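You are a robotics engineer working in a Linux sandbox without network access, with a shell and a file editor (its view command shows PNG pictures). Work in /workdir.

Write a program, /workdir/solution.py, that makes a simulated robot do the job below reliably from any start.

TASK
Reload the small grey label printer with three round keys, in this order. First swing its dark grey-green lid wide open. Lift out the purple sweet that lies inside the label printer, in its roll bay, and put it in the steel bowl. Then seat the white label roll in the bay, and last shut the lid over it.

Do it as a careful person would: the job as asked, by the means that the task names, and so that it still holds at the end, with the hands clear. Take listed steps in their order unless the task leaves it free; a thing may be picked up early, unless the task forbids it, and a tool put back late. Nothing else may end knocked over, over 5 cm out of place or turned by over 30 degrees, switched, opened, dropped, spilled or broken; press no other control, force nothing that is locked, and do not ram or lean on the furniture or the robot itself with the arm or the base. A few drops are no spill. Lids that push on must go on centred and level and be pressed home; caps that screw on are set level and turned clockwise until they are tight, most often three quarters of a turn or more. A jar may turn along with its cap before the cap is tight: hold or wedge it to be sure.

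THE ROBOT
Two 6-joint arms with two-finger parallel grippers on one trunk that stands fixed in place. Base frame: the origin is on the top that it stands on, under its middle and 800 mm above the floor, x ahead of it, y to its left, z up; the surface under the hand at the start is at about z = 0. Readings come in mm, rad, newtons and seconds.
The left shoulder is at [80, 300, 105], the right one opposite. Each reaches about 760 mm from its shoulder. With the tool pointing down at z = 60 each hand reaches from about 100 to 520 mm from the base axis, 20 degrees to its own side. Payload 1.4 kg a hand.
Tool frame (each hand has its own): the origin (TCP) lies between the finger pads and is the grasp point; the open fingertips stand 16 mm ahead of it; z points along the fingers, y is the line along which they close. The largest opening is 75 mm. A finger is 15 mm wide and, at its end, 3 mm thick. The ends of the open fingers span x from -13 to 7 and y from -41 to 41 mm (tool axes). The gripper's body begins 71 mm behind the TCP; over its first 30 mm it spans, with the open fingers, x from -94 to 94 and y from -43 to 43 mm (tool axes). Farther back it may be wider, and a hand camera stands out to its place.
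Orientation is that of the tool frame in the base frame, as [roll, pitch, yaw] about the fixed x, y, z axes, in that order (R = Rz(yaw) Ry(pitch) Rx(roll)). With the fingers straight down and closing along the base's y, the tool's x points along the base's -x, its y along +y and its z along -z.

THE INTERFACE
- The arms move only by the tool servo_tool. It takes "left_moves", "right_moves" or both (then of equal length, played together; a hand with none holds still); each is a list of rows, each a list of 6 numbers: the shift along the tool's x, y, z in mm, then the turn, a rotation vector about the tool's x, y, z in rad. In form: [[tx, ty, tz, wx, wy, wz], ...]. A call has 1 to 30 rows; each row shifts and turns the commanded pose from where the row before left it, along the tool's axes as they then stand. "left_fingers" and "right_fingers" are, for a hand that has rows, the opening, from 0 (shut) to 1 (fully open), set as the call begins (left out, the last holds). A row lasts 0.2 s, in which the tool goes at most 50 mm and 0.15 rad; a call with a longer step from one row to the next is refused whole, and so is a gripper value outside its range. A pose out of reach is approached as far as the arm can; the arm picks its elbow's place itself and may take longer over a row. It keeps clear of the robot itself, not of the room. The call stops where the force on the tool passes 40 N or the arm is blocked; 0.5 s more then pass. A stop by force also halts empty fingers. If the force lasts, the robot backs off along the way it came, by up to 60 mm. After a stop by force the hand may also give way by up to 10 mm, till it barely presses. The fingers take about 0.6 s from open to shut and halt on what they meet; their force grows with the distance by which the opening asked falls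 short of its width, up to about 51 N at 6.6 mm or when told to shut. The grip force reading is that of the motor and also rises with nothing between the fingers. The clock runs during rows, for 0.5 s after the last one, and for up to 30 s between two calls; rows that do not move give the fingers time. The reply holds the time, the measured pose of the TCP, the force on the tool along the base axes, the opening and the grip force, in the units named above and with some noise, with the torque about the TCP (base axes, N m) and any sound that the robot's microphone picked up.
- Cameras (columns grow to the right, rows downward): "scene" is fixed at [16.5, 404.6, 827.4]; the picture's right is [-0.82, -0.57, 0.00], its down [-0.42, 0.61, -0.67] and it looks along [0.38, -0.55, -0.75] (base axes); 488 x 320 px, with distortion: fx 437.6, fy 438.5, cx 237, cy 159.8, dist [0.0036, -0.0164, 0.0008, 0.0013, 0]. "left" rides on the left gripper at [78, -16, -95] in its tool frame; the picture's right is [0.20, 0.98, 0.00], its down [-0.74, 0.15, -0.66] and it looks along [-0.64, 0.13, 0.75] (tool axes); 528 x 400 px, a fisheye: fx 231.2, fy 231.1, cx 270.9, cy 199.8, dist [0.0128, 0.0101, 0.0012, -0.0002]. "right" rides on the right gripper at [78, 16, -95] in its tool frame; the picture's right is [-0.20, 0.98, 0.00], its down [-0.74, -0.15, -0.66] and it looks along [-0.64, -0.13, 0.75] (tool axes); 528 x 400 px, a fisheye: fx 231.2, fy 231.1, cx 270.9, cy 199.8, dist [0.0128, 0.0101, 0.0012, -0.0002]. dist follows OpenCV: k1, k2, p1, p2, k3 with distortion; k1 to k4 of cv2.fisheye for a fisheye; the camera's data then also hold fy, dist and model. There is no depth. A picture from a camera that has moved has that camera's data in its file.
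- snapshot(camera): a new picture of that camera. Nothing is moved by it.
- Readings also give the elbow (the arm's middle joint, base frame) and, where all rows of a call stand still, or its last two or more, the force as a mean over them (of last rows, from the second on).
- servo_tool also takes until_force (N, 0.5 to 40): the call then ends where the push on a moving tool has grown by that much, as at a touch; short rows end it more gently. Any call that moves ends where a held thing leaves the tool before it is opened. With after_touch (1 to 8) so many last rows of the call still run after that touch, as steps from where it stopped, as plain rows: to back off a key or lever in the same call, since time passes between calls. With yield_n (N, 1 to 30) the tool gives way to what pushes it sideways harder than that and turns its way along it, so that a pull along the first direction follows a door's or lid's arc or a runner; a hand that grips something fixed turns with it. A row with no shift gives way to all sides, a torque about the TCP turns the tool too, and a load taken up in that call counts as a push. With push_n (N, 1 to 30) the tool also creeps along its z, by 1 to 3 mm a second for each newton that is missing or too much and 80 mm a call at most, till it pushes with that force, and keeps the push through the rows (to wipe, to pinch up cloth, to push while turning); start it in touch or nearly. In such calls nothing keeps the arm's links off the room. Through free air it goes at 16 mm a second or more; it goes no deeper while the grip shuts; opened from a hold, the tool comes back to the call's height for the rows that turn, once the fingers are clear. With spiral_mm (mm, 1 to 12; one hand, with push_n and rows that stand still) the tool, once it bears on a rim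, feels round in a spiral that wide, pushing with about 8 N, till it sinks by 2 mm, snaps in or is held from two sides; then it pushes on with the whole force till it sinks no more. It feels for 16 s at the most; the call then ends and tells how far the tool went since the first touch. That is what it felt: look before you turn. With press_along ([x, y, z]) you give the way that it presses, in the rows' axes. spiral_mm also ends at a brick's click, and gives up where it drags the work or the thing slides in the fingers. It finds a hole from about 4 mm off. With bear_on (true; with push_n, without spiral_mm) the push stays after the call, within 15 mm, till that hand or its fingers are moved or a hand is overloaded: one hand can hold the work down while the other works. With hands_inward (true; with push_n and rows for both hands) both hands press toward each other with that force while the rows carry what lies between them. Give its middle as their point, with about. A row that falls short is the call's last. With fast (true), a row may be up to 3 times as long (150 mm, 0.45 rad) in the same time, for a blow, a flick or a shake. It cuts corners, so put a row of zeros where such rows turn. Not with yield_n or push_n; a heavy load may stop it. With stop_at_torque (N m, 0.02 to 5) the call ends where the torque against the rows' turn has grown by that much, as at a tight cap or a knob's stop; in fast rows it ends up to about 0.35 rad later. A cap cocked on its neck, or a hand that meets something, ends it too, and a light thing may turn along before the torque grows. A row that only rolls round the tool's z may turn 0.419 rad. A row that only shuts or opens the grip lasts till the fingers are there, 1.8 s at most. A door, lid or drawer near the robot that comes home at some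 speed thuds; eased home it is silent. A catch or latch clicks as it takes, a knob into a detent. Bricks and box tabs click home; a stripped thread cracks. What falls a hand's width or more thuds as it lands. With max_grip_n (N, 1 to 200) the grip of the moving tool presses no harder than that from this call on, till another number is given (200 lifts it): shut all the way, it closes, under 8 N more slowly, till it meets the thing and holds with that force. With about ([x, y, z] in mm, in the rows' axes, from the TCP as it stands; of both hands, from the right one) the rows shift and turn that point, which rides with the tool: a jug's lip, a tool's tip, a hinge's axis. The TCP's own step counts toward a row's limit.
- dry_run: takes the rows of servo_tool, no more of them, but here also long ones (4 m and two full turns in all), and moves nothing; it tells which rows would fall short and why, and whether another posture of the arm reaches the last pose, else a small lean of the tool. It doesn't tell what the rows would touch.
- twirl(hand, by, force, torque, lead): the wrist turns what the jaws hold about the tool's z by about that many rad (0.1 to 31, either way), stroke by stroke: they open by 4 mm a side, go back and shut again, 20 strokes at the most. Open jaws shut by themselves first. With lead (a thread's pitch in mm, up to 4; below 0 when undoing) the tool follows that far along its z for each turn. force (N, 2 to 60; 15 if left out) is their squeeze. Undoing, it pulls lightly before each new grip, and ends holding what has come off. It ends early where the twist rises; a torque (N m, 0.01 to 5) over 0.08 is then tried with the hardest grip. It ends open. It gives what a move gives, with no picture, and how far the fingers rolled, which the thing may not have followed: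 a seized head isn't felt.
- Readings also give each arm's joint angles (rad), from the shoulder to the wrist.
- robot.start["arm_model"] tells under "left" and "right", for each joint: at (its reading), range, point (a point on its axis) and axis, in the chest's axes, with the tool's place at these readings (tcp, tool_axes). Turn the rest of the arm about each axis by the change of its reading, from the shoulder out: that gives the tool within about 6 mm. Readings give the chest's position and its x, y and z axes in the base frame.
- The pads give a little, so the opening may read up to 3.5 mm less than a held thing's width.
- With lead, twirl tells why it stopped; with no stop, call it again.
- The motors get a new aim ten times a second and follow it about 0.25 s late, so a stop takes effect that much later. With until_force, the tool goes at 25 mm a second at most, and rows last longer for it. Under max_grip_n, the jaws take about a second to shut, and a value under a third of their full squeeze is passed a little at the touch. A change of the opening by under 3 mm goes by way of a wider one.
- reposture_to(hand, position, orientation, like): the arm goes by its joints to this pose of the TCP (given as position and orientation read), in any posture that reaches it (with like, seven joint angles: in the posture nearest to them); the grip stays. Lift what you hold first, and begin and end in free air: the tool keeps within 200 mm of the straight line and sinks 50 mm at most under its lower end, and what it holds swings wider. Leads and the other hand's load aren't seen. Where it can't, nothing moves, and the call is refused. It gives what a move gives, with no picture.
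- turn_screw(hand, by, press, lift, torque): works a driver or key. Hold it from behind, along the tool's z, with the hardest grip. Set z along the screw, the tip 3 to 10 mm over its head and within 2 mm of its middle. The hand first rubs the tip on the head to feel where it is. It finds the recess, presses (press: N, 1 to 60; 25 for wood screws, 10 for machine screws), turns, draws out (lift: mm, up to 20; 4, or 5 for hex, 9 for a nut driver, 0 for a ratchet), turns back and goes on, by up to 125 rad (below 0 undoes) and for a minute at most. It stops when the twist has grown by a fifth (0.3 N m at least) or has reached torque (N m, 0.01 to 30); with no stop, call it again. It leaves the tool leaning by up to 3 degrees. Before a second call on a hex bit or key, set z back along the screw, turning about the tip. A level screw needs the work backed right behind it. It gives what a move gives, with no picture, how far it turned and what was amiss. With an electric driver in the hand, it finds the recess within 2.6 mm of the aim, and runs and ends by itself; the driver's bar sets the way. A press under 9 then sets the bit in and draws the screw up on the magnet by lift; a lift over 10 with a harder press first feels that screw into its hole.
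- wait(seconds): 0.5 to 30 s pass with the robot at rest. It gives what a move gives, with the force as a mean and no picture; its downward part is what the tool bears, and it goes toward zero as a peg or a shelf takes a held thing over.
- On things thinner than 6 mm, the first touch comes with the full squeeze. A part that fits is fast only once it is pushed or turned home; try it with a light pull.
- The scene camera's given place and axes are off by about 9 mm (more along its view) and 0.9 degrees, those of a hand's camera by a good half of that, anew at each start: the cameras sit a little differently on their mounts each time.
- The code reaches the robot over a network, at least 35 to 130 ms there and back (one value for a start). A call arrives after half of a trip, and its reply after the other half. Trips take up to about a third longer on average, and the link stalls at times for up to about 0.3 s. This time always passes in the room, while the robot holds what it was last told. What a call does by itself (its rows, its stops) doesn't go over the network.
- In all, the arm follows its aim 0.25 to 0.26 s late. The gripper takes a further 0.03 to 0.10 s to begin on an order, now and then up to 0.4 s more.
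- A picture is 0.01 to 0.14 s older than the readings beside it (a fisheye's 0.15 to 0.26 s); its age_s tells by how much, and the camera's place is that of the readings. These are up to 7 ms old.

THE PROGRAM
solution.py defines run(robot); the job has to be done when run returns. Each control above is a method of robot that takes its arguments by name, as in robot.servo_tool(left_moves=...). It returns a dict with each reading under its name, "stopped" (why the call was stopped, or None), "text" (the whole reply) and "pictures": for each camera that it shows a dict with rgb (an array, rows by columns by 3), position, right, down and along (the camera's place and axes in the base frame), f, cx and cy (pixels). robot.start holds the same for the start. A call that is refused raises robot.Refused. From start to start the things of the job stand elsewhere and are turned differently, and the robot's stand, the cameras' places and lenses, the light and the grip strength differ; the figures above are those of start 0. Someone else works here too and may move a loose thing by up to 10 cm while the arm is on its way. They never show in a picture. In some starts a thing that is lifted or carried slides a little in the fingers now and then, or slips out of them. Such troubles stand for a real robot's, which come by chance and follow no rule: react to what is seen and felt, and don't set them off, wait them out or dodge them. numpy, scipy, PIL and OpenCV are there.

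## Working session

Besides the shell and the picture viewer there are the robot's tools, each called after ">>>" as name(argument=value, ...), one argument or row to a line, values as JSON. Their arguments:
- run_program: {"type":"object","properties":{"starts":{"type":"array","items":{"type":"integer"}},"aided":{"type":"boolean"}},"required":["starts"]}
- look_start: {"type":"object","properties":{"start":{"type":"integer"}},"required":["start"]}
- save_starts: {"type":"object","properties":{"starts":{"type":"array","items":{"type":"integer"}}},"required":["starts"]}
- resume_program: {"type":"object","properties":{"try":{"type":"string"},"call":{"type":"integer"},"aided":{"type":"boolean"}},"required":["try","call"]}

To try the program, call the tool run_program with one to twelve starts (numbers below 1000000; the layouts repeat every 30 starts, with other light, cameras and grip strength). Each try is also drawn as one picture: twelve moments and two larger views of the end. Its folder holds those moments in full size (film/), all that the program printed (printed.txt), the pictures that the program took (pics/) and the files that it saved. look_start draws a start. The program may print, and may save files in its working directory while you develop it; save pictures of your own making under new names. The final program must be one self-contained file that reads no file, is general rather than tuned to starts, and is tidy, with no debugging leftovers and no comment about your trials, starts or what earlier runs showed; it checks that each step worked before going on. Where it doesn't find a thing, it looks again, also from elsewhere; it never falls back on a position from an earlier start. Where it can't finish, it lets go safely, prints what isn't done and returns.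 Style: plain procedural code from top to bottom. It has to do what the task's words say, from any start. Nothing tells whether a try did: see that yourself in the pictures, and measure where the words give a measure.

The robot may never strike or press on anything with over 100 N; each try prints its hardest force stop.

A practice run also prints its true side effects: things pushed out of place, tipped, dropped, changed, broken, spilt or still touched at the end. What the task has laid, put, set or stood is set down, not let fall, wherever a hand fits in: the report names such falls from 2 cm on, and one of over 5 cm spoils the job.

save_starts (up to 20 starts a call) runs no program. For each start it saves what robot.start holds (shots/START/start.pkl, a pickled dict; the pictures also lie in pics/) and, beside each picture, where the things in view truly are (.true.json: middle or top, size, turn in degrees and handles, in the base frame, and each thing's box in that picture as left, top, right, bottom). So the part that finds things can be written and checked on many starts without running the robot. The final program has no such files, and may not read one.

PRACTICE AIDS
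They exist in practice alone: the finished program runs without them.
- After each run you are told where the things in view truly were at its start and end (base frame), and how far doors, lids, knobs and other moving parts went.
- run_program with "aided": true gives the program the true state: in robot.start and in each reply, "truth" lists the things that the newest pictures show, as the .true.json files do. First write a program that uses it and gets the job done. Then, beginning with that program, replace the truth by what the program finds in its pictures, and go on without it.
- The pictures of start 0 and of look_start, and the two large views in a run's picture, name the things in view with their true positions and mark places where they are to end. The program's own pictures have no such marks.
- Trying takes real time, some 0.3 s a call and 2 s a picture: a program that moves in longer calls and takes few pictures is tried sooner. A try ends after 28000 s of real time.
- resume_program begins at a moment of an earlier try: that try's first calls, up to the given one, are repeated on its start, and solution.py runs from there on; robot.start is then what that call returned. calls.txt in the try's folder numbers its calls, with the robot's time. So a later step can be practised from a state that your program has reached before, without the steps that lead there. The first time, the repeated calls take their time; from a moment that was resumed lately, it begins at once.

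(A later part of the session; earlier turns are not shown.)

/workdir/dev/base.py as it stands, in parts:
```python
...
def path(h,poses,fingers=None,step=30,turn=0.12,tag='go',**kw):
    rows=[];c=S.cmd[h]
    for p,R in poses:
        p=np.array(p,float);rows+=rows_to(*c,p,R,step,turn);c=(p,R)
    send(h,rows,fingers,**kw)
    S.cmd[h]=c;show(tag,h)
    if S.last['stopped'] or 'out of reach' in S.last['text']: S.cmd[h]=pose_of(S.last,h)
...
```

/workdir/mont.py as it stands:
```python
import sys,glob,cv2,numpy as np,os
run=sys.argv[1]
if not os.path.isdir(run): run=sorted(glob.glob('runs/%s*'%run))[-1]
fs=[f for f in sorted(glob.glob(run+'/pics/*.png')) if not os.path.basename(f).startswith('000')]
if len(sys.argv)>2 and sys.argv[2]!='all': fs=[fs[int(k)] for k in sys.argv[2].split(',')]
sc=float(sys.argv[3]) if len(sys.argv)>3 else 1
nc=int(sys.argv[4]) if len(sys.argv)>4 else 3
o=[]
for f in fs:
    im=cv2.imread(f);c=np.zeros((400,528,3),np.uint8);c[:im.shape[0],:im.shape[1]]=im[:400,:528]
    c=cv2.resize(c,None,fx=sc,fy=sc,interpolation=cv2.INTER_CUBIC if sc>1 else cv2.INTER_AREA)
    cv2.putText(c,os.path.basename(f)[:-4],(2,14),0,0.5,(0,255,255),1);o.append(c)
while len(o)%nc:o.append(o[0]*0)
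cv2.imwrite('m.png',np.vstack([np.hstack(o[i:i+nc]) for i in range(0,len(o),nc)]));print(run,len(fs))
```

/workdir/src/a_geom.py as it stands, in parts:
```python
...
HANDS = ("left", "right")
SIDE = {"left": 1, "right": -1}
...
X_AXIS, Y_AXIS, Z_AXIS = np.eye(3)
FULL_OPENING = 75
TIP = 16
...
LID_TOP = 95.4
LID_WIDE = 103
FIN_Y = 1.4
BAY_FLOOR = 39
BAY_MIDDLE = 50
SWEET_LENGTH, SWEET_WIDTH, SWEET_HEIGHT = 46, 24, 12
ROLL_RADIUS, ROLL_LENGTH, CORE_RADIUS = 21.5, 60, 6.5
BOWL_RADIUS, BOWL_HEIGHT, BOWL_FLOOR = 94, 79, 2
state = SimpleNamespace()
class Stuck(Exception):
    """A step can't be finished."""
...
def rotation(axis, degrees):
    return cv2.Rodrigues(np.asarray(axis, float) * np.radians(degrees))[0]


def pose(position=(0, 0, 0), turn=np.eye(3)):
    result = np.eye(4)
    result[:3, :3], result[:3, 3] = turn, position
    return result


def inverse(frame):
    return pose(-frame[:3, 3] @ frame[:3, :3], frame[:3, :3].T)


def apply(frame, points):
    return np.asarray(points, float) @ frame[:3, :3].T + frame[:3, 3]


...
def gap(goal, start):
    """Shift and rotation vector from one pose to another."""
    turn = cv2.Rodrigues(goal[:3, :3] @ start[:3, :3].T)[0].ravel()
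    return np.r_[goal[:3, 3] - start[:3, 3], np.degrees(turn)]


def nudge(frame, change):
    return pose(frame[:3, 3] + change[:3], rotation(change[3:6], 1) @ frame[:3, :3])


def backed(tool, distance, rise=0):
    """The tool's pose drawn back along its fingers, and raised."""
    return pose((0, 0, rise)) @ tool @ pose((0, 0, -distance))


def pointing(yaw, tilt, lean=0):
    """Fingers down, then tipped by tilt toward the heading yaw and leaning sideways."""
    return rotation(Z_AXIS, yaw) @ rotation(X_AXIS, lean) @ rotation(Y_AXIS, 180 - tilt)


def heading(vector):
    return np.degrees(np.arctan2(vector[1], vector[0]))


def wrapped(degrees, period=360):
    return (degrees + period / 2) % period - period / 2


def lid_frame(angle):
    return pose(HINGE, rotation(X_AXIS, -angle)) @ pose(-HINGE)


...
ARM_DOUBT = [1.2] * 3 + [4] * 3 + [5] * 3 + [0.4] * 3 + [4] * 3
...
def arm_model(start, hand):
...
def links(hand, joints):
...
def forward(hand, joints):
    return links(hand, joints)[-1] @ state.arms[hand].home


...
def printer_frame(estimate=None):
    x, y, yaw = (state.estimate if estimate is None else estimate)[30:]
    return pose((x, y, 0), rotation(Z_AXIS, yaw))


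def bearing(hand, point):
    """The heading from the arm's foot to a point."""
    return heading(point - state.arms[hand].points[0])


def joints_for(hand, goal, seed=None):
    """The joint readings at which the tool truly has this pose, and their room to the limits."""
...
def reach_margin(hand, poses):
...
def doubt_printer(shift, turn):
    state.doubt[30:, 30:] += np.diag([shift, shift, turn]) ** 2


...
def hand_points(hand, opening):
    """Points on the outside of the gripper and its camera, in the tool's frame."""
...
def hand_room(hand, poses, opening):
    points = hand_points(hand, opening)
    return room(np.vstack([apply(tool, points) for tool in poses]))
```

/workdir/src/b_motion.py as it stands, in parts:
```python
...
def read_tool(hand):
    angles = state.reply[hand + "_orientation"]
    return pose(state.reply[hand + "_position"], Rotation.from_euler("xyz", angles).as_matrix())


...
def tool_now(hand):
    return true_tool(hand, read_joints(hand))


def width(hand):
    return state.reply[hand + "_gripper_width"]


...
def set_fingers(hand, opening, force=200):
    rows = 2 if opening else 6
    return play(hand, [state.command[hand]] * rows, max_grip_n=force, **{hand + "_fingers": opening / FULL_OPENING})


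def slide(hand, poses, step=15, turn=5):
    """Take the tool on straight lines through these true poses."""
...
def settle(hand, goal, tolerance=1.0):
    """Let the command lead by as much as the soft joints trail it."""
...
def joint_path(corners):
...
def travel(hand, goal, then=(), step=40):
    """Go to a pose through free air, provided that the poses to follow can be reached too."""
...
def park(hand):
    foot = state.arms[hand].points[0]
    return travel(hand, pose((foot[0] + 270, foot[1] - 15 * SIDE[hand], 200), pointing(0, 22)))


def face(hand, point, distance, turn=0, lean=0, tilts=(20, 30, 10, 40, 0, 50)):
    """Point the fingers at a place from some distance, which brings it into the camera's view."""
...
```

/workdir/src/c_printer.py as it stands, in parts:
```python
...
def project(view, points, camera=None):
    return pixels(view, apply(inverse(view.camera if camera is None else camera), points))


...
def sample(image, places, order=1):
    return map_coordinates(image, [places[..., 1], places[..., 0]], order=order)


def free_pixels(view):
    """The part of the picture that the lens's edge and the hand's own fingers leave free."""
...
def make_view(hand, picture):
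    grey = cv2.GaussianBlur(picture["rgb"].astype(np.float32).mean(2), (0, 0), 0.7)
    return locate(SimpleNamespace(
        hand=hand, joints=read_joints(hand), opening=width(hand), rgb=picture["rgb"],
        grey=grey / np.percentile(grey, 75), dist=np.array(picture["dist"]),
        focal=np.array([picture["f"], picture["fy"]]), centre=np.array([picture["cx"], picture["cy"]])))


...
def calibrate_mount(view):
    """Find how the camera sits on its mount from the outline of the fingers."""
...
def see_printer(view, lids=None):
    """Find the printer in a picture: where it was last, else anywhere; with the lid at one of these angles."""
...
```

```bash
cd /workdir/src && cat > e_job.py <<'E'
# ---------------------------------------------------------------- looking about

def sweep_points(hand, distances, turns, height):
    foot = state.arms[hand].points[0] * (1, 1, 0)
    return [foot + rotation(Z_AXIS, -SIDE[hand] * turn) @ (distance, 0, height)
            for distance in distances for turn in turns]


def look_at_printer(hand, turn=0, lean=0, lids=None):
    if not face(hand, apply(printer_frame(), (0, 10, 88)), 115, turn, lean):
        return None
    view = take_view(hand)
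    return view if see_printer(view, lids) else None


def find_printer():
    for hand in HANDS:
        for point in sweep_points(hand, (370, 480), (50, 25, 75, 0), 88):
            if face(hand, point, 130):
                view = take_view(hand)
                calibrate_mount(view)
                if see_printer(view):
                    return hand
        park(hand)
    raise Stuck("the printer wasn't found")


def calibrate(hand):
    """Look at the printer from several sides, so that this arm's errors become known."""
    good = 0
    for turn, lean in ((0, 0), (-35, -20), (35, 20), (-15, 10), (15, -10), (0, 0)):
        if good < 3 and face(hand, apply(printer_frame(), (0, 10, 88)), 115, turn, lean):
            view = take_view(hand)
            calibrate_mount(view)
            good += see_printer(view)
    if good < 2:
        raise Stuck(f"the {hand} hand's camera doesn't make out the printer")


def use(hand):
    """Get the other hand out of the way."""
    if state.busy not in (None, hand):
        park(state.busy)
    state.busy = hand


def search(find, looks):
    """Look from one place after the other; returns the hand that saw the thing, and the thing."""
    for hand, point, distance, turn in looks:
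        use(hand)
        if face(hand, point, distance, turn):
            thing = find(take_view(hand))
            if thing is not None:
                return hand, thing
    return None, None


# ---------------------------------------------------------------- the lid

def fin_pose(side, tilt, angle, standoff=0):
    """The tool's pose for pinching the lid's fin from one side, with the lid at this angle."""
    turn = pointing(90 + 90 * side, tilt)
    corner = np.array([side * (standoff - 10), FIN_Y, LID_TOP + 2 + standoff / 5])
    return printer_frame() @ lid_frame(angle) @ pose(corner - turn @ (7.4, 0, TIP), turn)


def plan_swing(opening):
    """The hand, side and tilt with which the arm can follow the lid's arc, and the arc's end."""
    plans = []
    for hand, side, tilt in product(HANDS, (1, -1), range(55, 80, 4)):
        for end in range(LID_WIDE, 88, -3) if opening else [0]:
            arc = [fin_pose(side, tilt, angle) for angle in np.linspace(state.lid, end, 5)]
            margin = reach_margin(hand, [fin_pose(side, tilt, state.lid, 55), *arc, fin_pose(side, tilt, end, 55)])
            if margin > -0.03:
                plans.append((end + 100 * min(margin, 0.08) - tilt / 5, hand, side, tilt, end))
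    return max(plans)[1:] if plans else None


def swing_lid(opening):
    plan = plan_swing(opening)
    if plan is None:
        raise Stuck("the lid's arc is out of reach")
    hand, side, tilt, end = plan
    use(hand)
    set_fingers(hand, 30)
    if not travel(hand, fin_pose(side, tilt, state.lid, 55)):
        return
    doubt_printer(1, 0.5)
    if not see_printer(take_view(hand)) and look_at_printer(hand, lids=[0, state.lid]) is not None:
        return
    start = state.lid
    near, grip = fin_pose(side, tilt, start, 25), fin_pose(side, tilt, start)
    reached = start
    if slide(hand, [fin_pose(side, tilt, start, 55), near]) and settle(hand, near) and slide(hand, [grip], 8):
        settle(hand, grip, 1.5)
        set_fingers(hand, 0, 30)
        if 2.5 < width(hand) < 9:
            eased = (1 - np.cos(np.linspace(0, np.pi, 28)[1:])) / 2
            slide(hand, [fin_pose(side, tilt, start + (end - start) * share) for share in eased], turn=8)
            held = inverse(printer_frame()) @ tool_now(hand)
            reached = -heading(held[1:3, 1] * -side)
        set_fingers(hand, 30)
    state.lid = max(0, reached)
    slide(hand, [fin_pose(side, tilt, state.lid, 55)])
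    doubt_printer(3, 1.5)
    lids = [0] if state.lid < 5 else [state.lid, 0]
    if not see_printer(take_view(hand), lids):
        look_at_printer(hand, lids=lids)


def open_lid():
    for _ in range(4):
        if state.lid < 88:
            swing_lid(True)
    if state.lid < 88:
        raise Stuck("the lid doesn't stay open")


def shut_lid():
    for _ in range(4):
        if state.lid > 2:
            swing_lid(False)
    if state.lid > 2:
        raise Stuck("the lid doesn't shut")


# ---------------------------------------------------------------- picking up

def sweet_grasps(hand, sweet):
    """Ways to pinch the sweet across its width, each with a cost."""
    grasps = []
    for flip, skew, tilt, lean in product((0, 180), (0, -8, 8, -16, 16), range(5, 45, 5), (0, -8, 8)):
        yaw = sweet.yaw + flip + skew
        if abs(wrapped(yaw - bearing(hand, sweet.middle))) < 110:
            turn = pointing(yaw, tilt, lean)
            tip = sweet.middle + (0, 0, max(0.5, 8 - sweet.middle[2]) - SWEET_HEIGHT / 2 + 7 * np.sin(np.radians(tilt)))
            grasps.append((abs(skew) / 6 + abs(lean) / 3 + abs(tilt - 22) / 10, backed(pose(tip, turn), TIP)))
    return grasps


def roll_grasps(hand, roll):
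    """Ways to grip the roll across its axis. What stands beyond it, outside the space between the arms,
    isn't known, so it costs to reach low into that."""
    grasps, points = [], hand_points(hand, 60)
    for flip, tilt, lean in product((0, 180), range(-10, 40, 5), range(-30, 31, 10)):
        if abs(wrapped(roll.yaw + flip - bearing(hand, roll.middle))) < 115:
            grasp = backed(pose(roll.middle, pointing(roll.yaw + flip, tilt, lean)), 4)
            body = apply(grasp, points)
            beyond = np.minimum(SIDE[hand] * (body[:, 1] - roll.middle[1]) - 45, 125 - body[:, 2]).max()
            grasps.append((abs(tilt - 15) / 5 + max(0, 5 - tilt) + abs(lean) / 6 + max(0, beyond) / 2, grasp))
    return grasps


def go_to_best(hand, choices, opening, plenty):
    """Of (cost, way) pairs, travel to the first pose of the way with the most room that can be followed."""
    ranked = []
    for cost, way in choices:
        space = hand_room(hand, [way[0], nudge(way[-1], gap(way[0], way[-1]) / 3), way[-1]], opening)
        if space > 1:
            ranked.append((cost - min(space, plenty), len(ranked), way))
    tried = 0
    for _, _, way in sorted(ranked):
        if tried < 25 and reach_margin(hand, way) > 0.04:
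            tried += 1
            if travel(hand, way[0], way[1:], 25 if len(state.load[hand]) else 40):
                return way
    return None


def thing_frame(thing):
    return pose(thing.middle, rotation(Z_AXIS, thing.yaw))


def pick_up(hand, thing, find, grasps, size, opening, force):
    """Grip a thing and lift it. Returns its pose in the tool's frame, or None."""
    set_fingers(hand, opening)
    for _ in range(4):
        choices = [(cost, [backed(grasp, 70), grasp]) for cost, grasp in grasps(hand, thing)]
        way = go_to_best(hand, choices, opening, 12)
        if way is None:
            return None
        view = take_view(hand)
        if on_printer(thing.middle):
            doubt_printer(1, 0.5)
            see_printer(view)
        before, thing = thing, find(view)
        if thing is None:
            return None
        thing.yaw = before.yaw + wrapped(thing.yaw - before.yaw, 180)
        if np.linalg.norm(thing.middle - before.middle) < 8 and abs(thing.yaw - before.yaw) < 6:
            break
    else:
        return None
    grasp = thing_frame(thing) @ inverse(thing_frame(before)) @ way[-1]
    near = backed(grasp, 28)
    if slide(hand, [backed(grasp, 70), near]) and settle(hand, near) and slide(hand, [grasp], 8):
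        settle(hand, grasp, 1.5)
        set_fingers(hand, 0, force)
        if size - 8 < width(hand) < size + 6:
            held = inverse(tool_now(hand)) @ thing_frame(thing)
            held[1, 3] = 0
            state.origin[hand] = grasp
            state.load[hand] = apply(held, list(product((-30, 0, 30), (-size / 2, size / 2), (-size / 2, size / 2))))
            slide(hand, [backed(grasp, 5, 12), backed(grasp, 60, 15)], 10)
            if holds(hand, size):
                return held
    let_go(hand, opening)
    slide(hand, [backed(grasp, 70)])
    return None


def holds(hand, size):
    return width(hand) > size - 8


def let_go(hand, opening):
    set_fingers(hand, opening)
    state.load[hand], state.origin[hand] = np.zeros((0, 3)), None


def on_printer(point):
    x, y, _ = apply(inverse(printer_frame()), point)
    return abs(x) < 62 and abs(y) < 112


# ---------------------------------------------------------------- the sweet

def locate_bowl():
    looks = [(hand, point, 190, 0) for hand in HANDS for point in sweep_points(hand, (450,), (15, 40, -15), 40)]
    if state.bowl is not None:
        looks = [(state.bowl_hand, state.bowl + (0, 0, 40), 190, turn) for turn in (0, 25)] + looks
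    hand, bowl = search(find_bowl, looks)
    if bowl is None:
        raise Stuck("the bowl wasn't found")
    state.bowl = bowl
    state.bowl_hand = min(HANDS, key=lambda hand: np.linalg.norm(bowl - state.arms[hand].points[0]))


def locate_sweet(hand, lost_at):
    bay = apply(printer_frame(), (0, BAY_MIDDLE, 50))
    front = wrapped(state.estimate[32] + 90 - bearing(hand, bay))
    looks = [(hand, bay, 115, np.clip(front + turn, -60, 60)) for turn in (0, 30)]
    around = [(hand, point, 170, 0) for point in sweep_points(hand, (350, 220, 450), (30, 55, 5, 80), 0)]
    under = [(hand, lost_at * (1, 1, 0), 170, 0)] if lost_at is not None else []
    looks = looks[:1] + under + looks[1:] + [(hand, state.bowl + (0, 0, 10), 140, 0)] + around
    return search(find_sweet, looks)[1]


def in_bowl(sweet):
    return np.linalg.norm((sweet.middle - state.bowl)[:2]) < BOWL_RADIUS - 25


def bowl_ways(hand, held):
    choices = []
    upright = rotation(Z_AXIS, -heading(-held[0, :3] * (1, 1, 1))) @ held[:3, :3].T
    upright = rotation(Z_AXIS, -heading(-upright[:, 0])) @ upright
    for turn, tilt in product((0, -20, 20, -40, 40), (0, 5, -5, 10, 15, 20, 25)):
        axes = rotation(Z_AXIS, bearing(hand, state.bowl) + turn) @ rotation(Y_AXIS, -tilt) @ upright
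        place = pose(state.bowl + (0, 0, BOWL_FLOOR + SWEET_HEIGHT / 2 + 1.5 + abs(tilt) / 3) - axes @ held[:3, 3], axes)
        choices.append((abs(turn) / 20 + abs(tilt) / 4, [backed(place, 40, 70), place]))
    return choices


def put_in_bowl(hand, held):
    for _ in range(4):
        way = go_to_best(hand, bowl_ways(hand, held), SWEET_WIDTH, 15)
        if not holds(hand, SWEET_WIDTH):
            return False
        before, bowl = state.bowl, find_bowl(take_view(hand))
        if bowl is None:
            locate_bowl()
            continue
        state.bowl = bowl
        if way is not None and np.linalg.norm(bowl - before) < 15:
            above, place = (pose(bowl - before) @ tool for tool in way)
            near = backed(place, 0, 15)
            if slide(hand, [above, near]) and settle(hand, near, 1.5) and slide(hand, [place], 5):
                let_go(hand, 40)
                slide(hand, [near, above])
                return True
            slide(hand, [above])
    if holds(hand, SWEET_WIDTH):
        raise Stuck("the bowl can't be reached")
    return False


def move_sweet():
    hand, lost_at = state.bowl_hand, None
    sweet = locate_sweet(hand, lost_at)
    for _ in range(6):
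        if sweet is None:
            raise Stuck("the sweet wasn't found")
        if in_bowl(sweet):
            return
        held = pick_up(hand, sweet, find_sweet, sweet_grasps, SWEET_WIDTH, 38, 18)
        placed = held is not None and put_in_bowl(hand, held)
        sweet = find_sweet(take_view(hand)) if placed else None
        if sweet is None:
            lost_at = tool_now(hand)[:3, 3] if held is not None else lost_at
            let_go(hand, FULL_OPENING)
            sweet = locate_sweet(hand, lost_at)
    if sweet is None or not in_bowl(sweet):
        raise Stuck("the sweet can't be carried")


# ---------------------------------------------------------------- the roll

def locate_roll(hints):
    looks = [(hand, point * (1, 1, 0), 150, 0) for hand, point in hints]
    for distances, hand in product(((230,), (370,)), sorted(HANDS, key=lambda hand: hand == state.bowl_hand)):
        looks += [(hand, point, 165, 0) for point in sweep_points(hand, distances, (35, 75, -5), 0)]
    return search(find_roll, looks)


def in_bay(roll):
    x, y, z = apply(inverse(printer_frame()), roll.middle)
    return (abs(x) < 25 and abs(y - BAY_MIDDLE) < 9 and abs(z - BAY_FLOOR - ROLL_RADIUS) < 6
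            and abs(wrapped(roll.yaw - state.estimate[32], 180)) < 12)


def bay_ways(held):
    """Ways to lower the roll, level and across the printer, between the bay's ribs."""
    choices = []
    level = np.degrees(np.arctan(held[2, 0] / -held[0, 0]))
    for yaw, extra, swing, lean in product((0, 180), (0, 4, 8, 12, 16, 20), (0, 10, 20), (0, -8, 8)):
        way = []
        for rise, tilt in ((70, extra + swing), (35, extra + swing / 2), (0.5 + extra / 2, extra)):
            axes = pointing(yaw, level + tilt, lean)
            middle = np.array([0, BAY_MIDDLE, BAY_FLOOR + ROLL_RADIUS + rise])
            way.append(printer_frame() @ pose(middle - axes @ held[:3, 3], axes))
        choices.append((extra + swing / 5 + abs(lean) / 4, way))
    return choices


def put_in_bay(hand, held):
    for _ in range(4):
        way = go_to_best(hand, bay_ways(held), 54, 12)
        if not holds(hand, 2 * ROLL_RADIUS):
            return False
        view, before, was_held = take_view(hand), printer_frame(), held
        doubt_printer(1, 0.5)
        if not see_printer(view):
            look_at_printer(hand)
            continue
        held = roll_in_hand(view, held)
        moved = np.r_[gap(printer_frame(), before), gap(held, was_held)]
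        if way is not None and np.abs(moved).max() < 4:
            above, lower, seat = (printer_frame() @ inverse(before) @ tool for tool in way)
            if slide(hand, [above, lower], 10) and settle(hand, lower) and slide(hand, [seat], 6):
                let_go(hand, 54)
                state.seated = True
                slide(hand, [lower, above])
                return True
            slide(hand, [lower, above])
    if holds(hand, 2 * ROLL_RADIUS):
        raise Stuck("the bay can't be reached")
    return False


def seat_roll():
    hand, roll = locate_roll([])
    for _ in range(6):
        if roll is None:
            raise Stuck("the roll wasn't found")
        if in_bay(roll):
            return
        hints = [(hand, roll.middle)]
        held = pick_up(hand, roll, find_roll, roll_grasps, 2 * ROLL_RADIUS, 62, 25)
        placed = held is not None and put_in_bay(hand, held)
        roll = find_roll(take_view(hand)) if placed else None
        if roll is None:
            hints = [(hand, tool_now(hand)[:3, 3])] * (held is not None) + hints
            let_go(hand, FULL_OPENING)
            hand, roll = locate_roll(hints)
    if roll is None or not in_bay(roll):
        raise Stuck("the roll can't be seated")


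# ---------------------------------------------------------------- the job

def begin(robot):
    state.robot, state.reply = robot, robot.start
    state.arms = {hand: arm_model(robot.start, hand) for hand in HANDS}
    state.estimate, state.doubt = np.zeros(33), np.diag(np.array(ARM_DOUBT * 2 + [0] * 3) ** 2)
    state.command = {hand: read_tool(hand) for hand in HANDS}
    state.lead = {hand: np.zeros(6) for hand in HANDS}
    state.load = {hand: np.zeros((0, 3)) for hand in HANDS}
    state.origin = {hand: None for hand in HANDS}
    state.lid = state.bowl = state.bowl_hand = state.busy = None
    state.seated = False


def survey():
    for hand in HANDS:
        park(hand)
    state.busy = find_printer()
    calibrate(state.busy)
    others = [hand for hand in HANDS if hand != state.busy]
    locate_bowl()
    use(others[0])
    calibrate(others[0])


def clear_hands():
    """Set down whatever is still held where it was taken, and draw both hands away."""
    for hand in HANDS:
        origin = state.origin[hand]
        if origin is not None and width(hand) > 5 and travel(hand, backed(origin, 60, 15)):
            slide(hand, [backed(origin, 5, 12), origin], 8)
            let_go(hand, width(hand) + 12)
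            slide(hand, [backed(origin, 70)])
        park(hand)


def run(robot):
    begin(robot)
    steps = [("find the printer and the bowl", survey), ("open the lid", open_lid),
             ("put the sweet in the bowl", move_sweet), ("seat the roll", seat_roll), ("shut the lid", shut_lid)]
    try:
        while steps:
            steps[0][1]()
            steps.pop(0)
        print("Done: the sweet is in the bowl, the roll is seated and the lid is shut.")
    except (Stuck, robot.Refused) as reason:
        print(f"Stopped: {reason}. Not done: {'; '.join(name for name, _ in steps)}.")
    clear_hands()
E
cat > z_truth.py <<'E'


def _mine(p):
    t=TRUTH['label printer'];return apply(printer_frame()@inverse(pose([*t['centre'][:2],0],rotation(Z_AXIS,t['yaw']))),p)
def _t(name,view):
    t=[t for t in view.truth if t['name']==name]
    if not t:return None
    t=t[0];uv=project(view,_mine(t['centre']))
    if not sample(view.free,uv[None],0)[0]:return None
    return SimpleNamespace(middle=_mine(t['centre']),yaw=t['yaw']+0.)
def find_sweet(view):return _t('purple sweet',view)
def find_roll(view):return _t('label roll',view)
def find_bowl(view):
    t=[t for t in view.truth if t['name']=='steel mixing bowl']
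    return _mine(t[0]['centre'])*(1,1,0) if t else None
def roll_in_hand(view,held):return held
E
cat > z_debug.py <<'E'


import pickle,time,sys,traceback
np.set_printoptions(precision=1,suppress=True,linewidth=200)
TRUTH={};VIEWS=[];LOGF=open('log.txt','w')
def log(*a):print(*a,file=LOGF,flush=True)
def _note(r):
    for t in r.get('truth',[]):TRUTH[t['name']]=t
def _f(r):
    if isinstance(r,SimpleNamespace):return ' '.join('%s=%s'%(k,np.round(v,1)) for k,v in vars(r).items() if np.size(v)<4 and not isinstance(v,(str,SimpleNamespace)))
    if isinstance(r,np.ndarray) and r.shape==(4,4):return 'P%s z%s'%(r[:3,3],(r[:3,2]*100).round())
    if isinstance(r,list):return '[%d %s]'%(len(r),_f(r[-1]) if r and isinstance(r[-1],np.ndarray) else '')
    if callable(r):return r.__name__
    return str(np.round(r,1)) if isinstance(r,(float,np.ndarray)) else str(r)[:100]
def take_view(hand):
    r=state.robot.snapshot(camera=hand);_note(r);v=make_view(hand,r['pictures'][hand]);v.truth=r.get('truth',[])
    v.by=[f.name for f in traceback.extract_stack()[-8:-1] if f.name!='w'];v.n=len(VIEWS);v.clock=state.reply['clock'];v.load=len(state.load[hand])
    v.st=SimpleNamespace(lid=state.lid,bowl=state.bowl,seated=state.seated,estimate=state.estimate.copy(),doubt=state.doubt.copy())
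    VIEWS.append(v);log('  view',v.n,hand,v.by[-3:],'t',v.clock,'lid true',TRUTH.get('lid of the label printer',{}).get('now'));return v
def _wrap(name,extra=None,args=True):
    f=globals()[name]
    def w(*a,**k):
        t=time.process_time();r=f(*a,**k);log(name,*([_f(x) for x in a if not hasattr(x,'rgb')] if args else ()),'->',_f(r),extra(*a) if extra else '','(%.1fs)'%(time.process_time()-t) if time.process_time()-t>1 else '');return r
    w.__name__=name;globals()[name]=w
def _mv(hand,*a):
    r=state.reply;ex=[l for l in r['text'].split('\n') if not l.startswith(('clock','left_','right_','chest'))]
    return 't%.1f e%s F%s w%.1f/%.0f %s'%(r['clock'],gap(read_tool(hand),nudge(state.command[hand],-state.lead[hand])),np.round(r[hand+'_ft_force']),width(hand),r[hand+'_finger_force'],ex or '')
for _n in('slide','settle','travel','set_fingers'):_wrap(_n,_mv)
_wrap('see_printer',lambda v,*a:'%.2f n%d lid %.1f (%.2f n%d) %s'%(v.fit.share,v.fit.count,v.fit.lid,v.fit.lid_share,v.fit.lid_count,state.estimate[30:]) if hasattr(v,'fit') else '',False)
for _n in('plan_swing','find_sweet','find_bowl','find_roll','roll_in_hand','go_to_best','pick_up'):_wrap(_n,None,False)
_run=run
def run(robot):
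    _note(robot.start)
    try:_run(robot)
    except Exception:log(traceback.format_exc());print(traceback.format_exc()[-600:])
    log(state.estimate[:30].reshape(2,15))
    pickle.dump((state.arms,state.estimate,[{k:x for k,x in vars(v).items() if k not in('grey','free')} for v in VIEWS]),open('views.pkl','wb'))
E
cd .. && cat > mk.sh <<'E'
#!/bin/bash
cd /workdir/src
case $1 in
 truth) cat a_geom.py b_motion.py c_printer.py e_job.py z_truth.py z_debug.py;;
 debug) cat a_geom.py b_motion.py c_printer.py d_things.py e_job.py z_debug.py;;
 final) cat a_geom.py b_motion.py c_printer.py d_things.py e_job.py;;
esac > ../solution.py
python3 -m py_compile ../solution.py
E
chmod +x mk.sh && ./mk.sh truth; grep -h -o '"name": "[^"]*sweet"' runs/006_start0/pics/*.json | sort | uniq -c; python3 - <<'E'
import pickle
L=pickle.load(open('/workdir/runs/006_start0/log.pkl','rb'))
print([t for t in L[-1][2]['truth'] if 'sweet' in t['name'] and 'key' not in t['name'] or 'bay' in t['name']])
E
```

```text
[{'name': 'purple sweet', 'centre': [303.0, -22.0, 49.0], 'size': [24.0, 46.0, 12.0], 'yaw': -91.0, 'tilt': 0, 'foot_top_z': [43.0, 55.0]}, {'name': 'roll bay of the label printer', 'top': [303.0, -22.0, 39.0], 'size': [100.0, 38.0], 'yaw': -131.0}]
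```

>>> run_program(
  starts=[0],
  aided=true,
)

```text
start 0: the program ran to its end; ended at 251 s after 166 calls; force stops 0; side effects: none; picture: runs/009_start0/film.png
truly, at the start (base frame, mm): lid of the label printer middle [306.0, -22.0, 92.0], turned to -0.0 degrees (shut 0.0, open 105.0); steel mixing bowl middle [540.0, 159.0, 40.0], turned 66.0 degrees; label roll middle [245.0, -178.0, 21.0], turned 84.0 degrees; purple tub lid middle [370.0, 430.0, 64.0], turned -90.0 degrees; label printer cord middle [363.0, -221.0, 9.0]; label printer plug middle [518.0, -248.0, 21.0], turned -129.0 degrees; tub with the purple lid middle [370.0, 430.0, 33.0], turned -90.0 degrees; green tub lid middle [230.0, 430.0, 64.0], turned -90.0 degrees; tub with the green lid middle [230.0, 430.0, 33.0], turned -90.0 degrees; shop scale middle [370.0, -530.0, 210.0], turned -90.0 degrees; power key of the label printer middle [258.0, 68.0, 89.0], slid to -0.0 (shut 0.0, open 2.0); green sweets key of the label printer middle [234.0, 39.0, 89.0], slid to -0.0 (shut 0.0, open 2.0); sweet scoop middle [300.0, 565.0, 21.0], turned 2.0 degrees; label printer middle [267.0, 11.0, 44.0], turned -130.0 degrees; purple sweets key of the label printer middle [210.0, 9.0, 89.0], slid to -0.0 (shut 0.0, open 2.0); tongs middle [326.0, 690.0, 15.0], turned 0.0 degrees
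truly, at the end (base frame, mm): lid of the label printer middle [366.0, -73.0, 146.0], turned to 105.0 degrees (shut 0.0, open 105.0); purple sweet middle [288.0, -40.0, 49.0], turned -82.0 degrees; steel mixing bowl middle [540.0, 159.0, 40.0], turned 66.0 degrees; label roll middle [245.0, -178.0, 21.0], turned 84.0 degrees; roll bay of the label printer top [305.0, -21.0, 39.0], turned -130.0 degrees; label printer cord middle [362.0, -222.0, 9.0]; power key of the label printer middle [259.0, 67.0, 89.0], slid to -0.0 (shut 0.0, open 2.0); label printer plug middle [518.0, -248.0, 21.0], turned -129.0 degrees; shop scale middle [370.0, -530.0, 210.0], turned -90.0 degrees; green sweets key of the label printer middle [234.0, 38.0, 89.0], slid to -0.0 (shut 0.0, open 2.0); purple sweets key of the label printer middle [210.0, 9.0, 89.0], slid to -0.0 (shut 0.0, open 2.0); label printer middle [268.0, 10.0, 44.0], turned -130.0 degrees; shop scale tare button middle [226.0, -590.0, 64.0], slid to -0.0 (shut 0.0, open 2.0); glass storage jar middle [606.0, 140.0, 512.0], turned -90.0 degrees
truly, parts that move: lid of the label printer turns from 0 (shut) to 105 (open) degrees: -0 at the start, -0 to 105 on the way, 105 at the end; power key of the label printer slides from 0 (shut) to 2 (open) mm: -0 at the start, -0 to -0 on the way, -0 at the end; green sweets key of the label printer slides from 0 (shut) to 2 (open) mm: -0 at the start, -0 to -0 on the way, -0 at the end; purple sweets key of the label printer slides from 0 (shut) to 2 (open) mm: -0 at the start, -0 to -0 on the way, -0 at the end; shop scale tare button slides from 0 (shut) to 2 (open) mm: -0 at the start, -0 to -0 on the way, -0 at the end
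Stopped: the sweet can't be carried. Not done: put the sweet in the bowl; seat the roll; shut the lid.
```

```bash
cd /workdir && head -75 runs/009_start0/log.txt | cut -c1-190
```

```text
travel left P[330.  284.9 200. ] z[ 37.   0. -93.] -> True t2.3 e[-0.4 -0.8 -0.2 -0.   0.2 -0.2] F[3. 1. 2.] w75.0/0 ["left joints allow a turn about the tool's z of: [2.269, -2.094]"] 
travel right P[ 330.  -285.1  200. ] z[ 37.   0. -93.] -> True t4.6 e[-2.  -0.5 -0.8  0.2  0.4  0.3] F[ 3. -1.  3.] w74.9/0 ["right joints allow a turn about the tool's z of: [2.094, -2.269]
travel left P[269.3  50.5 210.2] z[ 22. -26. -94.] -> True t7.4 e[ 1.   1.3  3.  -0.2 -0.3  0.2] F[-2.  2. -3.] w75.0/0 ["left joints allow a turn about the tool's z of: [2.094, -2.094]"] 
  view 0 left ['run', 'survey', 'find_printer'] t 7.4 lid true -0.0
see_printer -> True 0.99 n149 lid 0.3 (0.99 n66) [275.1   7.3 231.4] 
travel left P[259.4  32.6 196.1] z[ 20. -27. -94.] -> True t9.9 e[ 1.5  2.5  1.7  0.6 -0.3  0.1] F[ 2. -3.  2.] w75.0/0 ["left joints allow a turn about the tool's z of: [2.094, -2.094]"] 
  view 1 left ['run', 'survey', 'calibrate'] t 9.9 lid true -0.0
see_printer -> True 0.99 n164 lid 0.4 (0.99 n78) [275.    9.2 231.2] 
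travel left P[310.5  77.8 170.8] z[-24. -65. -72.] -> True t13.6 e[ 0.5  2.1  0.2  0.4 -0.3  0.2] F[-0. -0.  1.] w75.0/0 ["left joints allow a turn about the tool's z of: [1.047, -3.142]"] 
  view 2 left ['run', 'survey', 'calibrate'] t 13.6 lid true -0.0
see_printer -> True 0.86 n172 lid -0.2 (0.81 n55) [271.6   7.6 230.5] 
travel left P[199.6  -3.6 170.8] z[ 69.   4. -72.] -> True t19.8 e[-0.8  0.6 -1.2  0.2  0.5 -0.2] F[-1. -4.  2.] w75.0/0 ["left joints allow a turn about the tool's z of: [3.142, -1.047]"] 
  view 3 left ['run', 'survey', 'calibrate'] t 19.8 lid true -0.0
see_printer -> True 0.97 n183 lid 0.1 (1.00 n55) [271.6   6.6 231. ] 
travel left P[431.9 200.3 218.5] z[ 33.  -9. -94.] -> False t24.0 e[0. 0. 0. 0. 0. 0.] F[0. 0. 1.] w75.0/0 ["left joints allow a turn about the tool's z of: [2.269, -1.92]", 'the left forear
travel left P[402.9 208.  204.5] z[ 48. -13. -87.] -> True t26.1 e[ 1.5  0.1 -1.7 -0.1 -0.3  0.5] F[ 4. -1.  2.] w75.0/0 ["left joints allow a turn about the tool's z of: [2.094, -2.094]", '
  view 4 left ['survey', 'locate_bowl', 'search'] t 26.1 lid true -0.0
find_bowl -> [542.  159.3   0. ]  
travel left P[330.  284.9 200. ] z[ 37.   0. -93.] -> True t27.7 e[ 4.5 -2.4 -2.9 -0.2 -1.1  0. ] F[ 3. -0.  1.] w75.0/0 ["left joints allow a turn about the tool's z of: [2.269, -2.094]", '
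travel right P[256.2 -31.5 196.1] z[ 20.  28. -94.] -> True t30.8 e[-4.9 -4.   0.3  0.3  0.2 -0. ] F[-3. -3. -2.] w74.9/0 ["right joints allow a turn about the tool's z of: [2.094, -2.094]",
  view 5 right ['run', 'survey', 'calibrate'] t 30.8 lid true -0.0
see_printer -> True 0.99 n210 lid 0.2 (1.00 n74) [268.5   8.8 230.5] 
travel right P[196.5   6.3 170.8] z[ 69.  -3. -72.] -> True t34.8 e[-4.5 -1.9  0.5  0.5  0.6  0.6] F[0. 0. 1.] w74.9/0 ["right joints allow a turn about the tool's z of: [1.047, -3.142]", 's
  view 6 right ['run', 'survey', 'calibrate'] t 34.8 lid true -0.0
see_printer -> True 0.95 n228 lid 0.1 (1.00 n72) [267.5   9.1 230.3] 
travel right P[304.8 -71.5 170.8] z[-26.  64. -72.] -> True t40.8 e[-3.9 -1.8 -1.3 -0.6  0.3 -0. ] F[3. 0. 2.] w74.9/0 ["right joints allow a turn about the tool's z of: [3.142, -1.047]", 's
  view 7 right ['run', 'survey', 'calibrate'] t 40.8 lid true -0.0
see_printer -> True 0.87 n168 lid 0.1 (0.98 n87) [265.9   9.1 229.9] 
plan_swing -> ('right', 1, 75, 103)  (1.7s)
set_fingers right 30 -> True t44.6 e[-3.2 -1.5 -0.8 -0.2  0.1  0.2] F[-3. -1. -1.] w30.2/0 ["right joints allow a turn about the tool's z of: [3.142, -1.047]", 'stops so far: 1'] 
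travel right P[229.3 -36.6 119.9] z[ 62.  74. -26.] -> True t50.0 e[-3.6 -0.7  1.6  0.   0.3  0.4] F[ 1.  1. -1.] w30.2/0 ["right joints allow a turn about the tool's z of: [1.92, -2.094]", 
  view 8 right ['run', 'open_lid', 'swing_lid'] t 50.0 lid true -0.0
see_printer -> True 0.84 n137 lid -0.5 (0.96 n26) [268.1   8.4 229.9] 
slide right [2 P[250.7 -14.2 112.7] z[ 62.  74. -26.]] -> True t51.8 e[-3.6 -1.7 -1.  -0.3  0.5  0.1] F[-0. -2. -1.] w30.2/0 ["right joints allow a turn about the tool's z of: [1.92, -2.094]
slide right [1 P[250.7 -14.2 112.7] z[ 62.  74. -26.]] -> True t52.6 e[ 0.1  0.1 -0.1 -0.2  0.5 -0.1] F[-2. -2. -1.] w30.2/0 ["right joints allow a turn about the tool's z of: [1.92, -2.094]
settle right P[250.7 -14.2 112.7] z[ 62.  74. -26.] -> True t52.6 e[ 0.1  0.1 -0.1 -0.2  0.5 -0.1] F[-2. -2. -1.] w30.2/0 ["right joints allow a turn about the tool's z of: [1.92, -2.094]", 
slide right [1 P[266.8   4.9 107.7] z[ 62.  74. -26.]] 8 -> True t54.2 e[-0.4  0.5 -0.1  0.2  0.2  0.1] F[-1.  1.  3.] w30.2/0 ["right joints allow a turn about the tool's z of: [1.92, -2.09
settle right P[266.8   4.9 107.7] z[ 62.  74. -26.] 1.5 -> True t54.2 e[-0.4  0.5 -0.1  0.2  0.2  0.1] F[-1.  1.  3.] w30.2/0 ["right joints allow a turn about the tool's z of: [1.92, -2.094
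set_fingers right 0 30 -> True t56.8 e[-0.7  0.9  0.   0.7  0.5 -0. ] F[-2. -4.  4.] w5.6/31 ["right joints allow a turn about the tool's z of: [1.92, -2.094]", 'stops so far: 1'] 
slide right [27 P[384.3 -94.1 191.4] z[43. 90.  6.]] -> True t62.8 e[-1.4  2.5  0.3 -0.1 -0.3  0.2] F[-2.  0. -0.] w5.6/32 ["right joints allow a turn about the tool's z of: [0.175, -3.84]",
set_fingers right 30 -> True t64.0 e[-1.2  3.1 -0.6  0.1 -0.   0.4] F[-2.  0.  1.] w29.8/0 ["right joints allow a turn about the tool's z of: [0.175, -3.84]", 'stops so far: 1'] 
slide right [1 P[ 356.7 -142.7  189.2] z[43. 90.  6.]] -> True t65.4 e[ 1.   1.2 -0.1  0.3  0.1 -0.1] F[ 2. -0. -2.] w29.8/0 ["right joints allow a turn about the tool's z of: [0.0, -3.84]",
  view 9 right ['run', 'open_lid', 'swing_lid'] t 65.4 lid true 102.1
see_printer -> False  (6.0s)
travel right P[252.9 -30.1 196.1] z[ 20.  28. -94.] -> False t65.4 e[ 1.   1.2 -0.1  0.3  0.1 -0.1] F[ 2. -0. -2.] w29.8/0 ["right joints allow a turn about the tool's z of: [0.0, -3.84]", '
travel right P[242.4 -44.9 187.6] z[ 29.  41. -87.] -> False t65.4 e[ 1.   1.2 -0.1  0.3  0.1 -0.1] F[ 2. -0. -2.] w29.8/0 ["right joints allow a turn about the tool's z of: [0.0, -3.84]", '
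travel right P[232.8 -58.2 176.1] z[ 37.  52. -77.] -> False t65.4 e[ 1.   1.2 -0.1  0.3  0.1 -0.1] F[ 2. -0. -2.] w29.8/0 ["right joints allow a turn about the tool's z of: [0.0, -3.84]", '
travel right P[224.6 -69.8 161.9] z[ 45.  62. -64.] -> False t65.4 e[ 1.   1.2 -0.1  0.3  0.1 -0.1] F[ 2. -0. -2.] w29.8/0 ["right joints allow a turn about the tool's z of: [0.0, -3.84]", '
travel right P[246.9 -38.4 224.3] z[ 20.  28. -94.] -> False t65.4 e[ 1.   1.2 -0.1  0.3  0.1 -0.1] F[ 2. -0. -2.] w29.8/0 ["right joints allow a turn about the tool's z of: [0.0, -3.84]", '
travel right P[233.6 -57.1 213.6] z[ 29.  41. -87.] -> False t65.4 e[ 1.   1.2 -0.1  0.3  0.1 -0.1] F[ 2. -0. -2.] w29.8/0 ["right joints allow a turn about the tool's z of: [0.0, -3.84]", '
travel right P[221.6 -73.9 199.1] z[ 37.  52. -77.] -> False t65.4 e[ 1.   1.2 -0.1  0.3  0.1 -0.1] F[ 2. -0. -2.] w29.8/0 ["right joints allow a turn about the tool's z of: [0.0, -3.84]", '
travel right P[211.2 -88.5 181.2] z[ 45.  62. -64.] -> False t65.4 e[ 1.   1.2 -0.1  0.3  0.1 -0.1] F[ 2. -0. -2.] w29.8/0 ["right joints allow a turn about the tool's z of: [0.0, -3.84]", '
travel right P[ 330.  -285.1  200. ] z[ 37.   0. -93.] -> True t85.9 e[-2.4  1.2  0.2  0.5  0.1  0.1] F[-2. -0. -2.] w29.8/0 ["right joints allow a turn about the tool's z of: [2.094, -2.269
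travel left P[276.3   1.5 158.1] z[ 26. -22. -94.] -> True t89.0 e[ 3.1  1.4 -0.4 -0.1 -0.5  0.1] F[-3.  3. -2.] w75.0/0 ["left joints allow a turn about the tool's z of: [2.443, -1.745]", '
  view 10 left ['move_sweet', 'locate_sweet', 'search'] t 89.0 lid true 102.1
find_sweet -> middle=[305.1 -22.7  49. ] yaw=-90.0  
set_fingers left 38 -> True t90.3 e[ 3.9  0.1  0.4 -0.4 -0.5  0.2] F[-2.  2. -2.] w37.8/0 ["left joints allow a turn about the tool's z of: [2.443, -1.745]", 'stops so far: 1'] 
travel left P[305.1  13.7 124.4] z[  0. -42. -91.] [1 P[305.1 -15.9  61. ] z[  0. -42. -91.]] 40 -> True t94.3 e[ 3.  -0.3 -0.6 -0.  -0.5  0.6] F[ 3. -2.  1.] w37.8/0 ["left joints allow a t
go_to_best -> [2 P[305.1 -15.9  61. ] z[  0. -42. -91.]]  
  view 11 left ['run', 'move_sweet', 'pick_up'] t 94.3 lid true 102.1
see_printer -> True 0.92 n156 lid 101.6 (0.94 n58) [267.    7.5 230.2] 
find_sweet -> middle=[304.1 -23.4  49. ] yaw=-90.0  
slide left [2 P[304.1  -4.8  86.3] z[  0. -42. -91.]] -> True t96.1 e[ 3.7 -1.4  2.8 -0.4 -0.8  0.1] F[0. 1. 2.] w37.8/0 ["left joints allow a turn about the tool's z of: [1.396, -2.793]", '
slide left [1 P[304.1  -4.8  86.3] z[  0. -42. -91.]] -> True t96.9 e[ 1.6 -0.7 -1.4 -0.2 -0.4 -0.1] F[1. 0. 1.] w37.8/0 ["left joints allow a turn about the tool's z of: [1.396, -2.793]", '
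slide left [1 P[304.1  -4.8  86.3] z[  0. -42. -91.]] -> True t97.7 e[ 1.2 -0.2  0.1 -0.1 -0.3  0.1] F[-1.  1. -1.] w37.8/0 ["left joints allow a turn about the tool's z of: [1.396, -2.793]"
slide left [1 P[304.1  -4.8  86.3] z[  0. -42. -91.]] -> True t98.4 e[-0.3 -0.5 -0.6  0.1 -0.1  0.1] F[ 3. -2.  2.] w37.8/0 ["left joints allow a turn about the tool's z of: [1.396, -2.793]"
settle left P[304.1  -4.8  86.3] z[  0. -42. -91.] -> True t98.4 e[-0.3 -0.5 -0.6  0.1 -0.1  0.1] F[ 3. -2.  2.] w37.8/0 ["left joints allow a turn about the tool's z of: [1.396, -2.793]", '
slide left [1 P[304.1 -16.6  61. ] z[  0. -42. -91.]] 8 -> True t99.8 e[-1.7  3.6  5.8  0.3  0.   0.1] F[-0.  6. 14.] w37.8/0 ["left joints allow a turn about the tool's z of: [1.396, -2.793
slide left [1 P[304.1 -16.6  61. ] z[  0. -42. -91.]] -> True t100.6 e[-1.7  3.2  4.2  0.6  0.4  0.4] F[-1.  9. 23.] w37.8/0 ["left joints allow a turn about the tool's z of: [1.396, -2.793]
slide left [1 P[304.1 -16.6  61. ] z[  0. -42. -91.]] -> True t101.4 e[-1.7  2.7  2.1  0.6  0.6  0.5] F[-1.  8. 26.] w37.8/0 ["left joints allow a turn about the tool's z of: [1.396, -2.793]
slide left [1 P[304.1 -16.6  61. ] z[  0. -42. -91.]] -> True t102.2 e[-1.7  2.3  1.6  0.9  0.9  0.5] F[-2.  8. 24.] w37.8/0 ["left joints allow a turn about the tool's z of: [1.396, -2.793]
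settle left P[304.1 -16.6  61. ] z[  0. -42. -91.] 1.5 -> True t102.2 e[-1.7  2.3  1.6  0.9  0.9  0.5] F[-2.  8. 24.] w37.8/0 ["left joints allow a turn about the tool's z of: [1.396, -2.793
set_fingers left 0 18 -> True t108.9 e[-2.  -0.8  2.1  0.1  0.9  0.7] F[-1.  8. 26.] w26.4/15 ["left joints allow a turn about the tool's z of: [1.396, -2.793]", 'stops so far: 1'] 
slide left [2 P[304.1   8.7 130.3] z[  0. -42. -91.]] 10 -> False t110.4 e[0. 0. 0. 0. 0. 0.] F[ 0.  2. -1.] w11.6/0 ["left joints allow a turn about the tool's z of: [1.396, -2.793]", 'stop
set_fingers left 38 -> True t111.6 e[ 0.  -0.1 -1.   0.2  0.1 -0.1] F[-2.  2. -1.] w38.2/0 ["left joints allow a turn about the tool's z of: [1.396, -2.793]", 'stops so far: 1'] 
```

```bash
cd /workdir && grep -n "forearm" runs/009_start0/log.txt | head -2 | sed 's/.*allow a turn//' ; python3 mont.py runs/009_start0 4,8,9,10,11,5 0.9 3
```

```text
 about the tool's z of: [2.269, -1.92]", 'the left forearm leant on something, up to 20 N', 'stops so far: 1', 'stopped in row 15 (left hand): the arm was blocked (forearm on something outside); the commanded pose is now the measured one'] 
runs/009_start0 6
```

View /workdir/m.png

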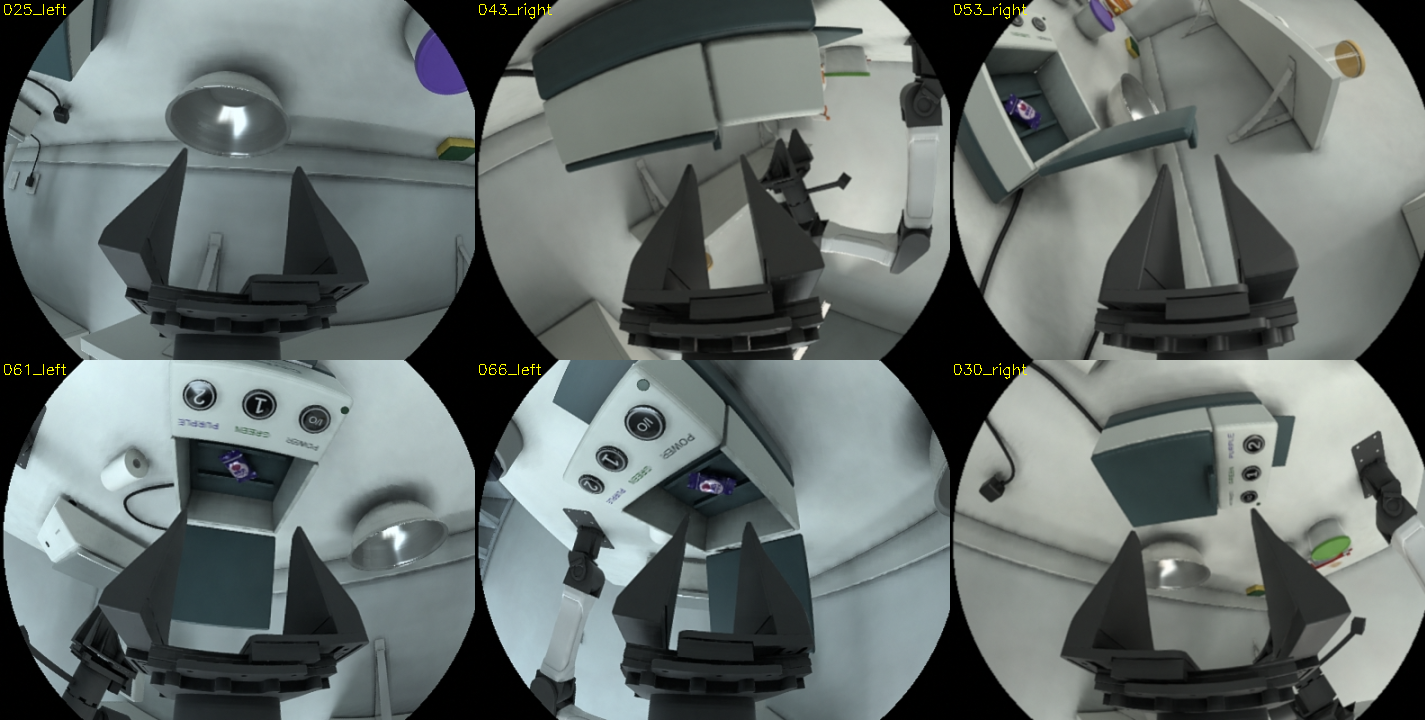

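```bash
cd /workdir && cat > lib.py <<'E'
import pickle,time,sys,glob,os
for f in ['a_geom','b_motion','c_printer','d_things','e_job']:
    if os.path.exists(f'src/{f}.py'):exec(open(f'src/{f}.py').read())
np.set_printoptions(precision=1,suppress=True,linewidth=170)
def load(run):
    if not os.path.isdir(run):run=sorted(glob.glob('runs/%s*'%run))[-1]
    state.arms,state.estimate,V=pickle.load(open(run+'/views.pkl','rb'));out=[]
    state.lid=state.bowl=None;state.seated=False
    for v in V:
        v=SimpleNamespace(**v);g=cv2.GaussianBlur(v.rgb.astype(np.float32).mean(2),(0,0),0.7);v.grey=g/np.percentile(g,75);v.free=free_pixels(v);v.run=run;out.append(v)
    return out
def restore(v):
    for k,x in vars(v.st).items():setattr(state,k,x.copy() if hasattr(x,'copy') else x)
def arm_pts(h,q):
    F=links(h,q);return np.array([apply(f,p) for f,p in zip(F,state.arms[h].points)])
E
cat > t5.py <<'E'
exec(open('lib.py').read())
V=load('009_start0');restore(V[4])
g=pose((431.9,200.3,218.5),pointing(-15,20));q1=joints_for('left',g)[0]
P=joint_path([V[3].joints,q1]);print(len(P))
for q in P[8:]:print(forward('left',q)[:3,3],arm_pts('left',q)[2:5].ravel())
print('view4',arm_pts('left',V[4].joints)[2:5].ravel())
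E
python3 t5.py; python3 - <<'E'
import json,glob
for s in (0,1,2,16):
    T={}
    for f in glob.glob(f'/workdir/shots/{s}/pics/*.true.json'):
        for t in json.load(open(f))['things']:T[t['name']]=t
    print(s,[(k,t['centre'],t.get('foot_top_z')) for k,t in T.items() if t.get('centre',[0,0,0])[2]>150 or 'scale' in k])
E
python3 -c "
import cv2,numpy as np
cv2.imwrite('/workdir/m.png',np.vstack([np.hstack([cv2.resize(cv2.imread(f'/workdir/shots/{s}/pics/000_scene.png'),None,fx=1.5,fy=1.5,interpolation=cv2.INTER_CUBIC) for s in r]) for r in ((2,18),(1,23))]))"
```

```text
14
[357.1  95.7 196.2] [132.8 242.5 358.8 321.   94.1 437.6 367.   57.8 377.5]
[373.7 113.7 200.9] [139.5 247.4 358.1 337.9 116.4 442.5 387.8  83.4 383.6]
[389.4 133.1 205.8] [145.9 253.  357.3 352.8 140.1 447.3 406.3 110.9 389.6]
[404.  153.9 211. ] [151.9 259.4 356.5 365.6 165.1 452.  422.3 140.  395.6]
[417.5 176.1 216.4] [157.4 266.4 355.6 376.  191.1 456.7 435.7 170.5 401.5]
[429.7 199.6 222. ] [162.4 274.  354.8 384.1 218.  461.3 446.4 202.2 407.3]
view4 [ 78.5 295.3 369.  315.3 236.1 433.3 385.9 218.4 391.7]
0 [('shop scale', [370.0, -530.0, 210.0], [0.0, 420.0])]
1 [('shop scale', [370.0, -580.0, 210.0], [0.0, 420.0])]
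2 [('shop scale', [370.0, -480.0, 210.0], [0.0, 420.0]), ('shop scale tare button', [226.0, -540.0, 64.0], None), ('tub with the white lid', [606.0, 370.0, 463.0], [430.0, 495.0]), ('shop scale cord', [647.0, -605.0, 30.0], None), ('ink pad', [606.0, 525.0, 438.0], [430.0, 446.0])]
16 []
```

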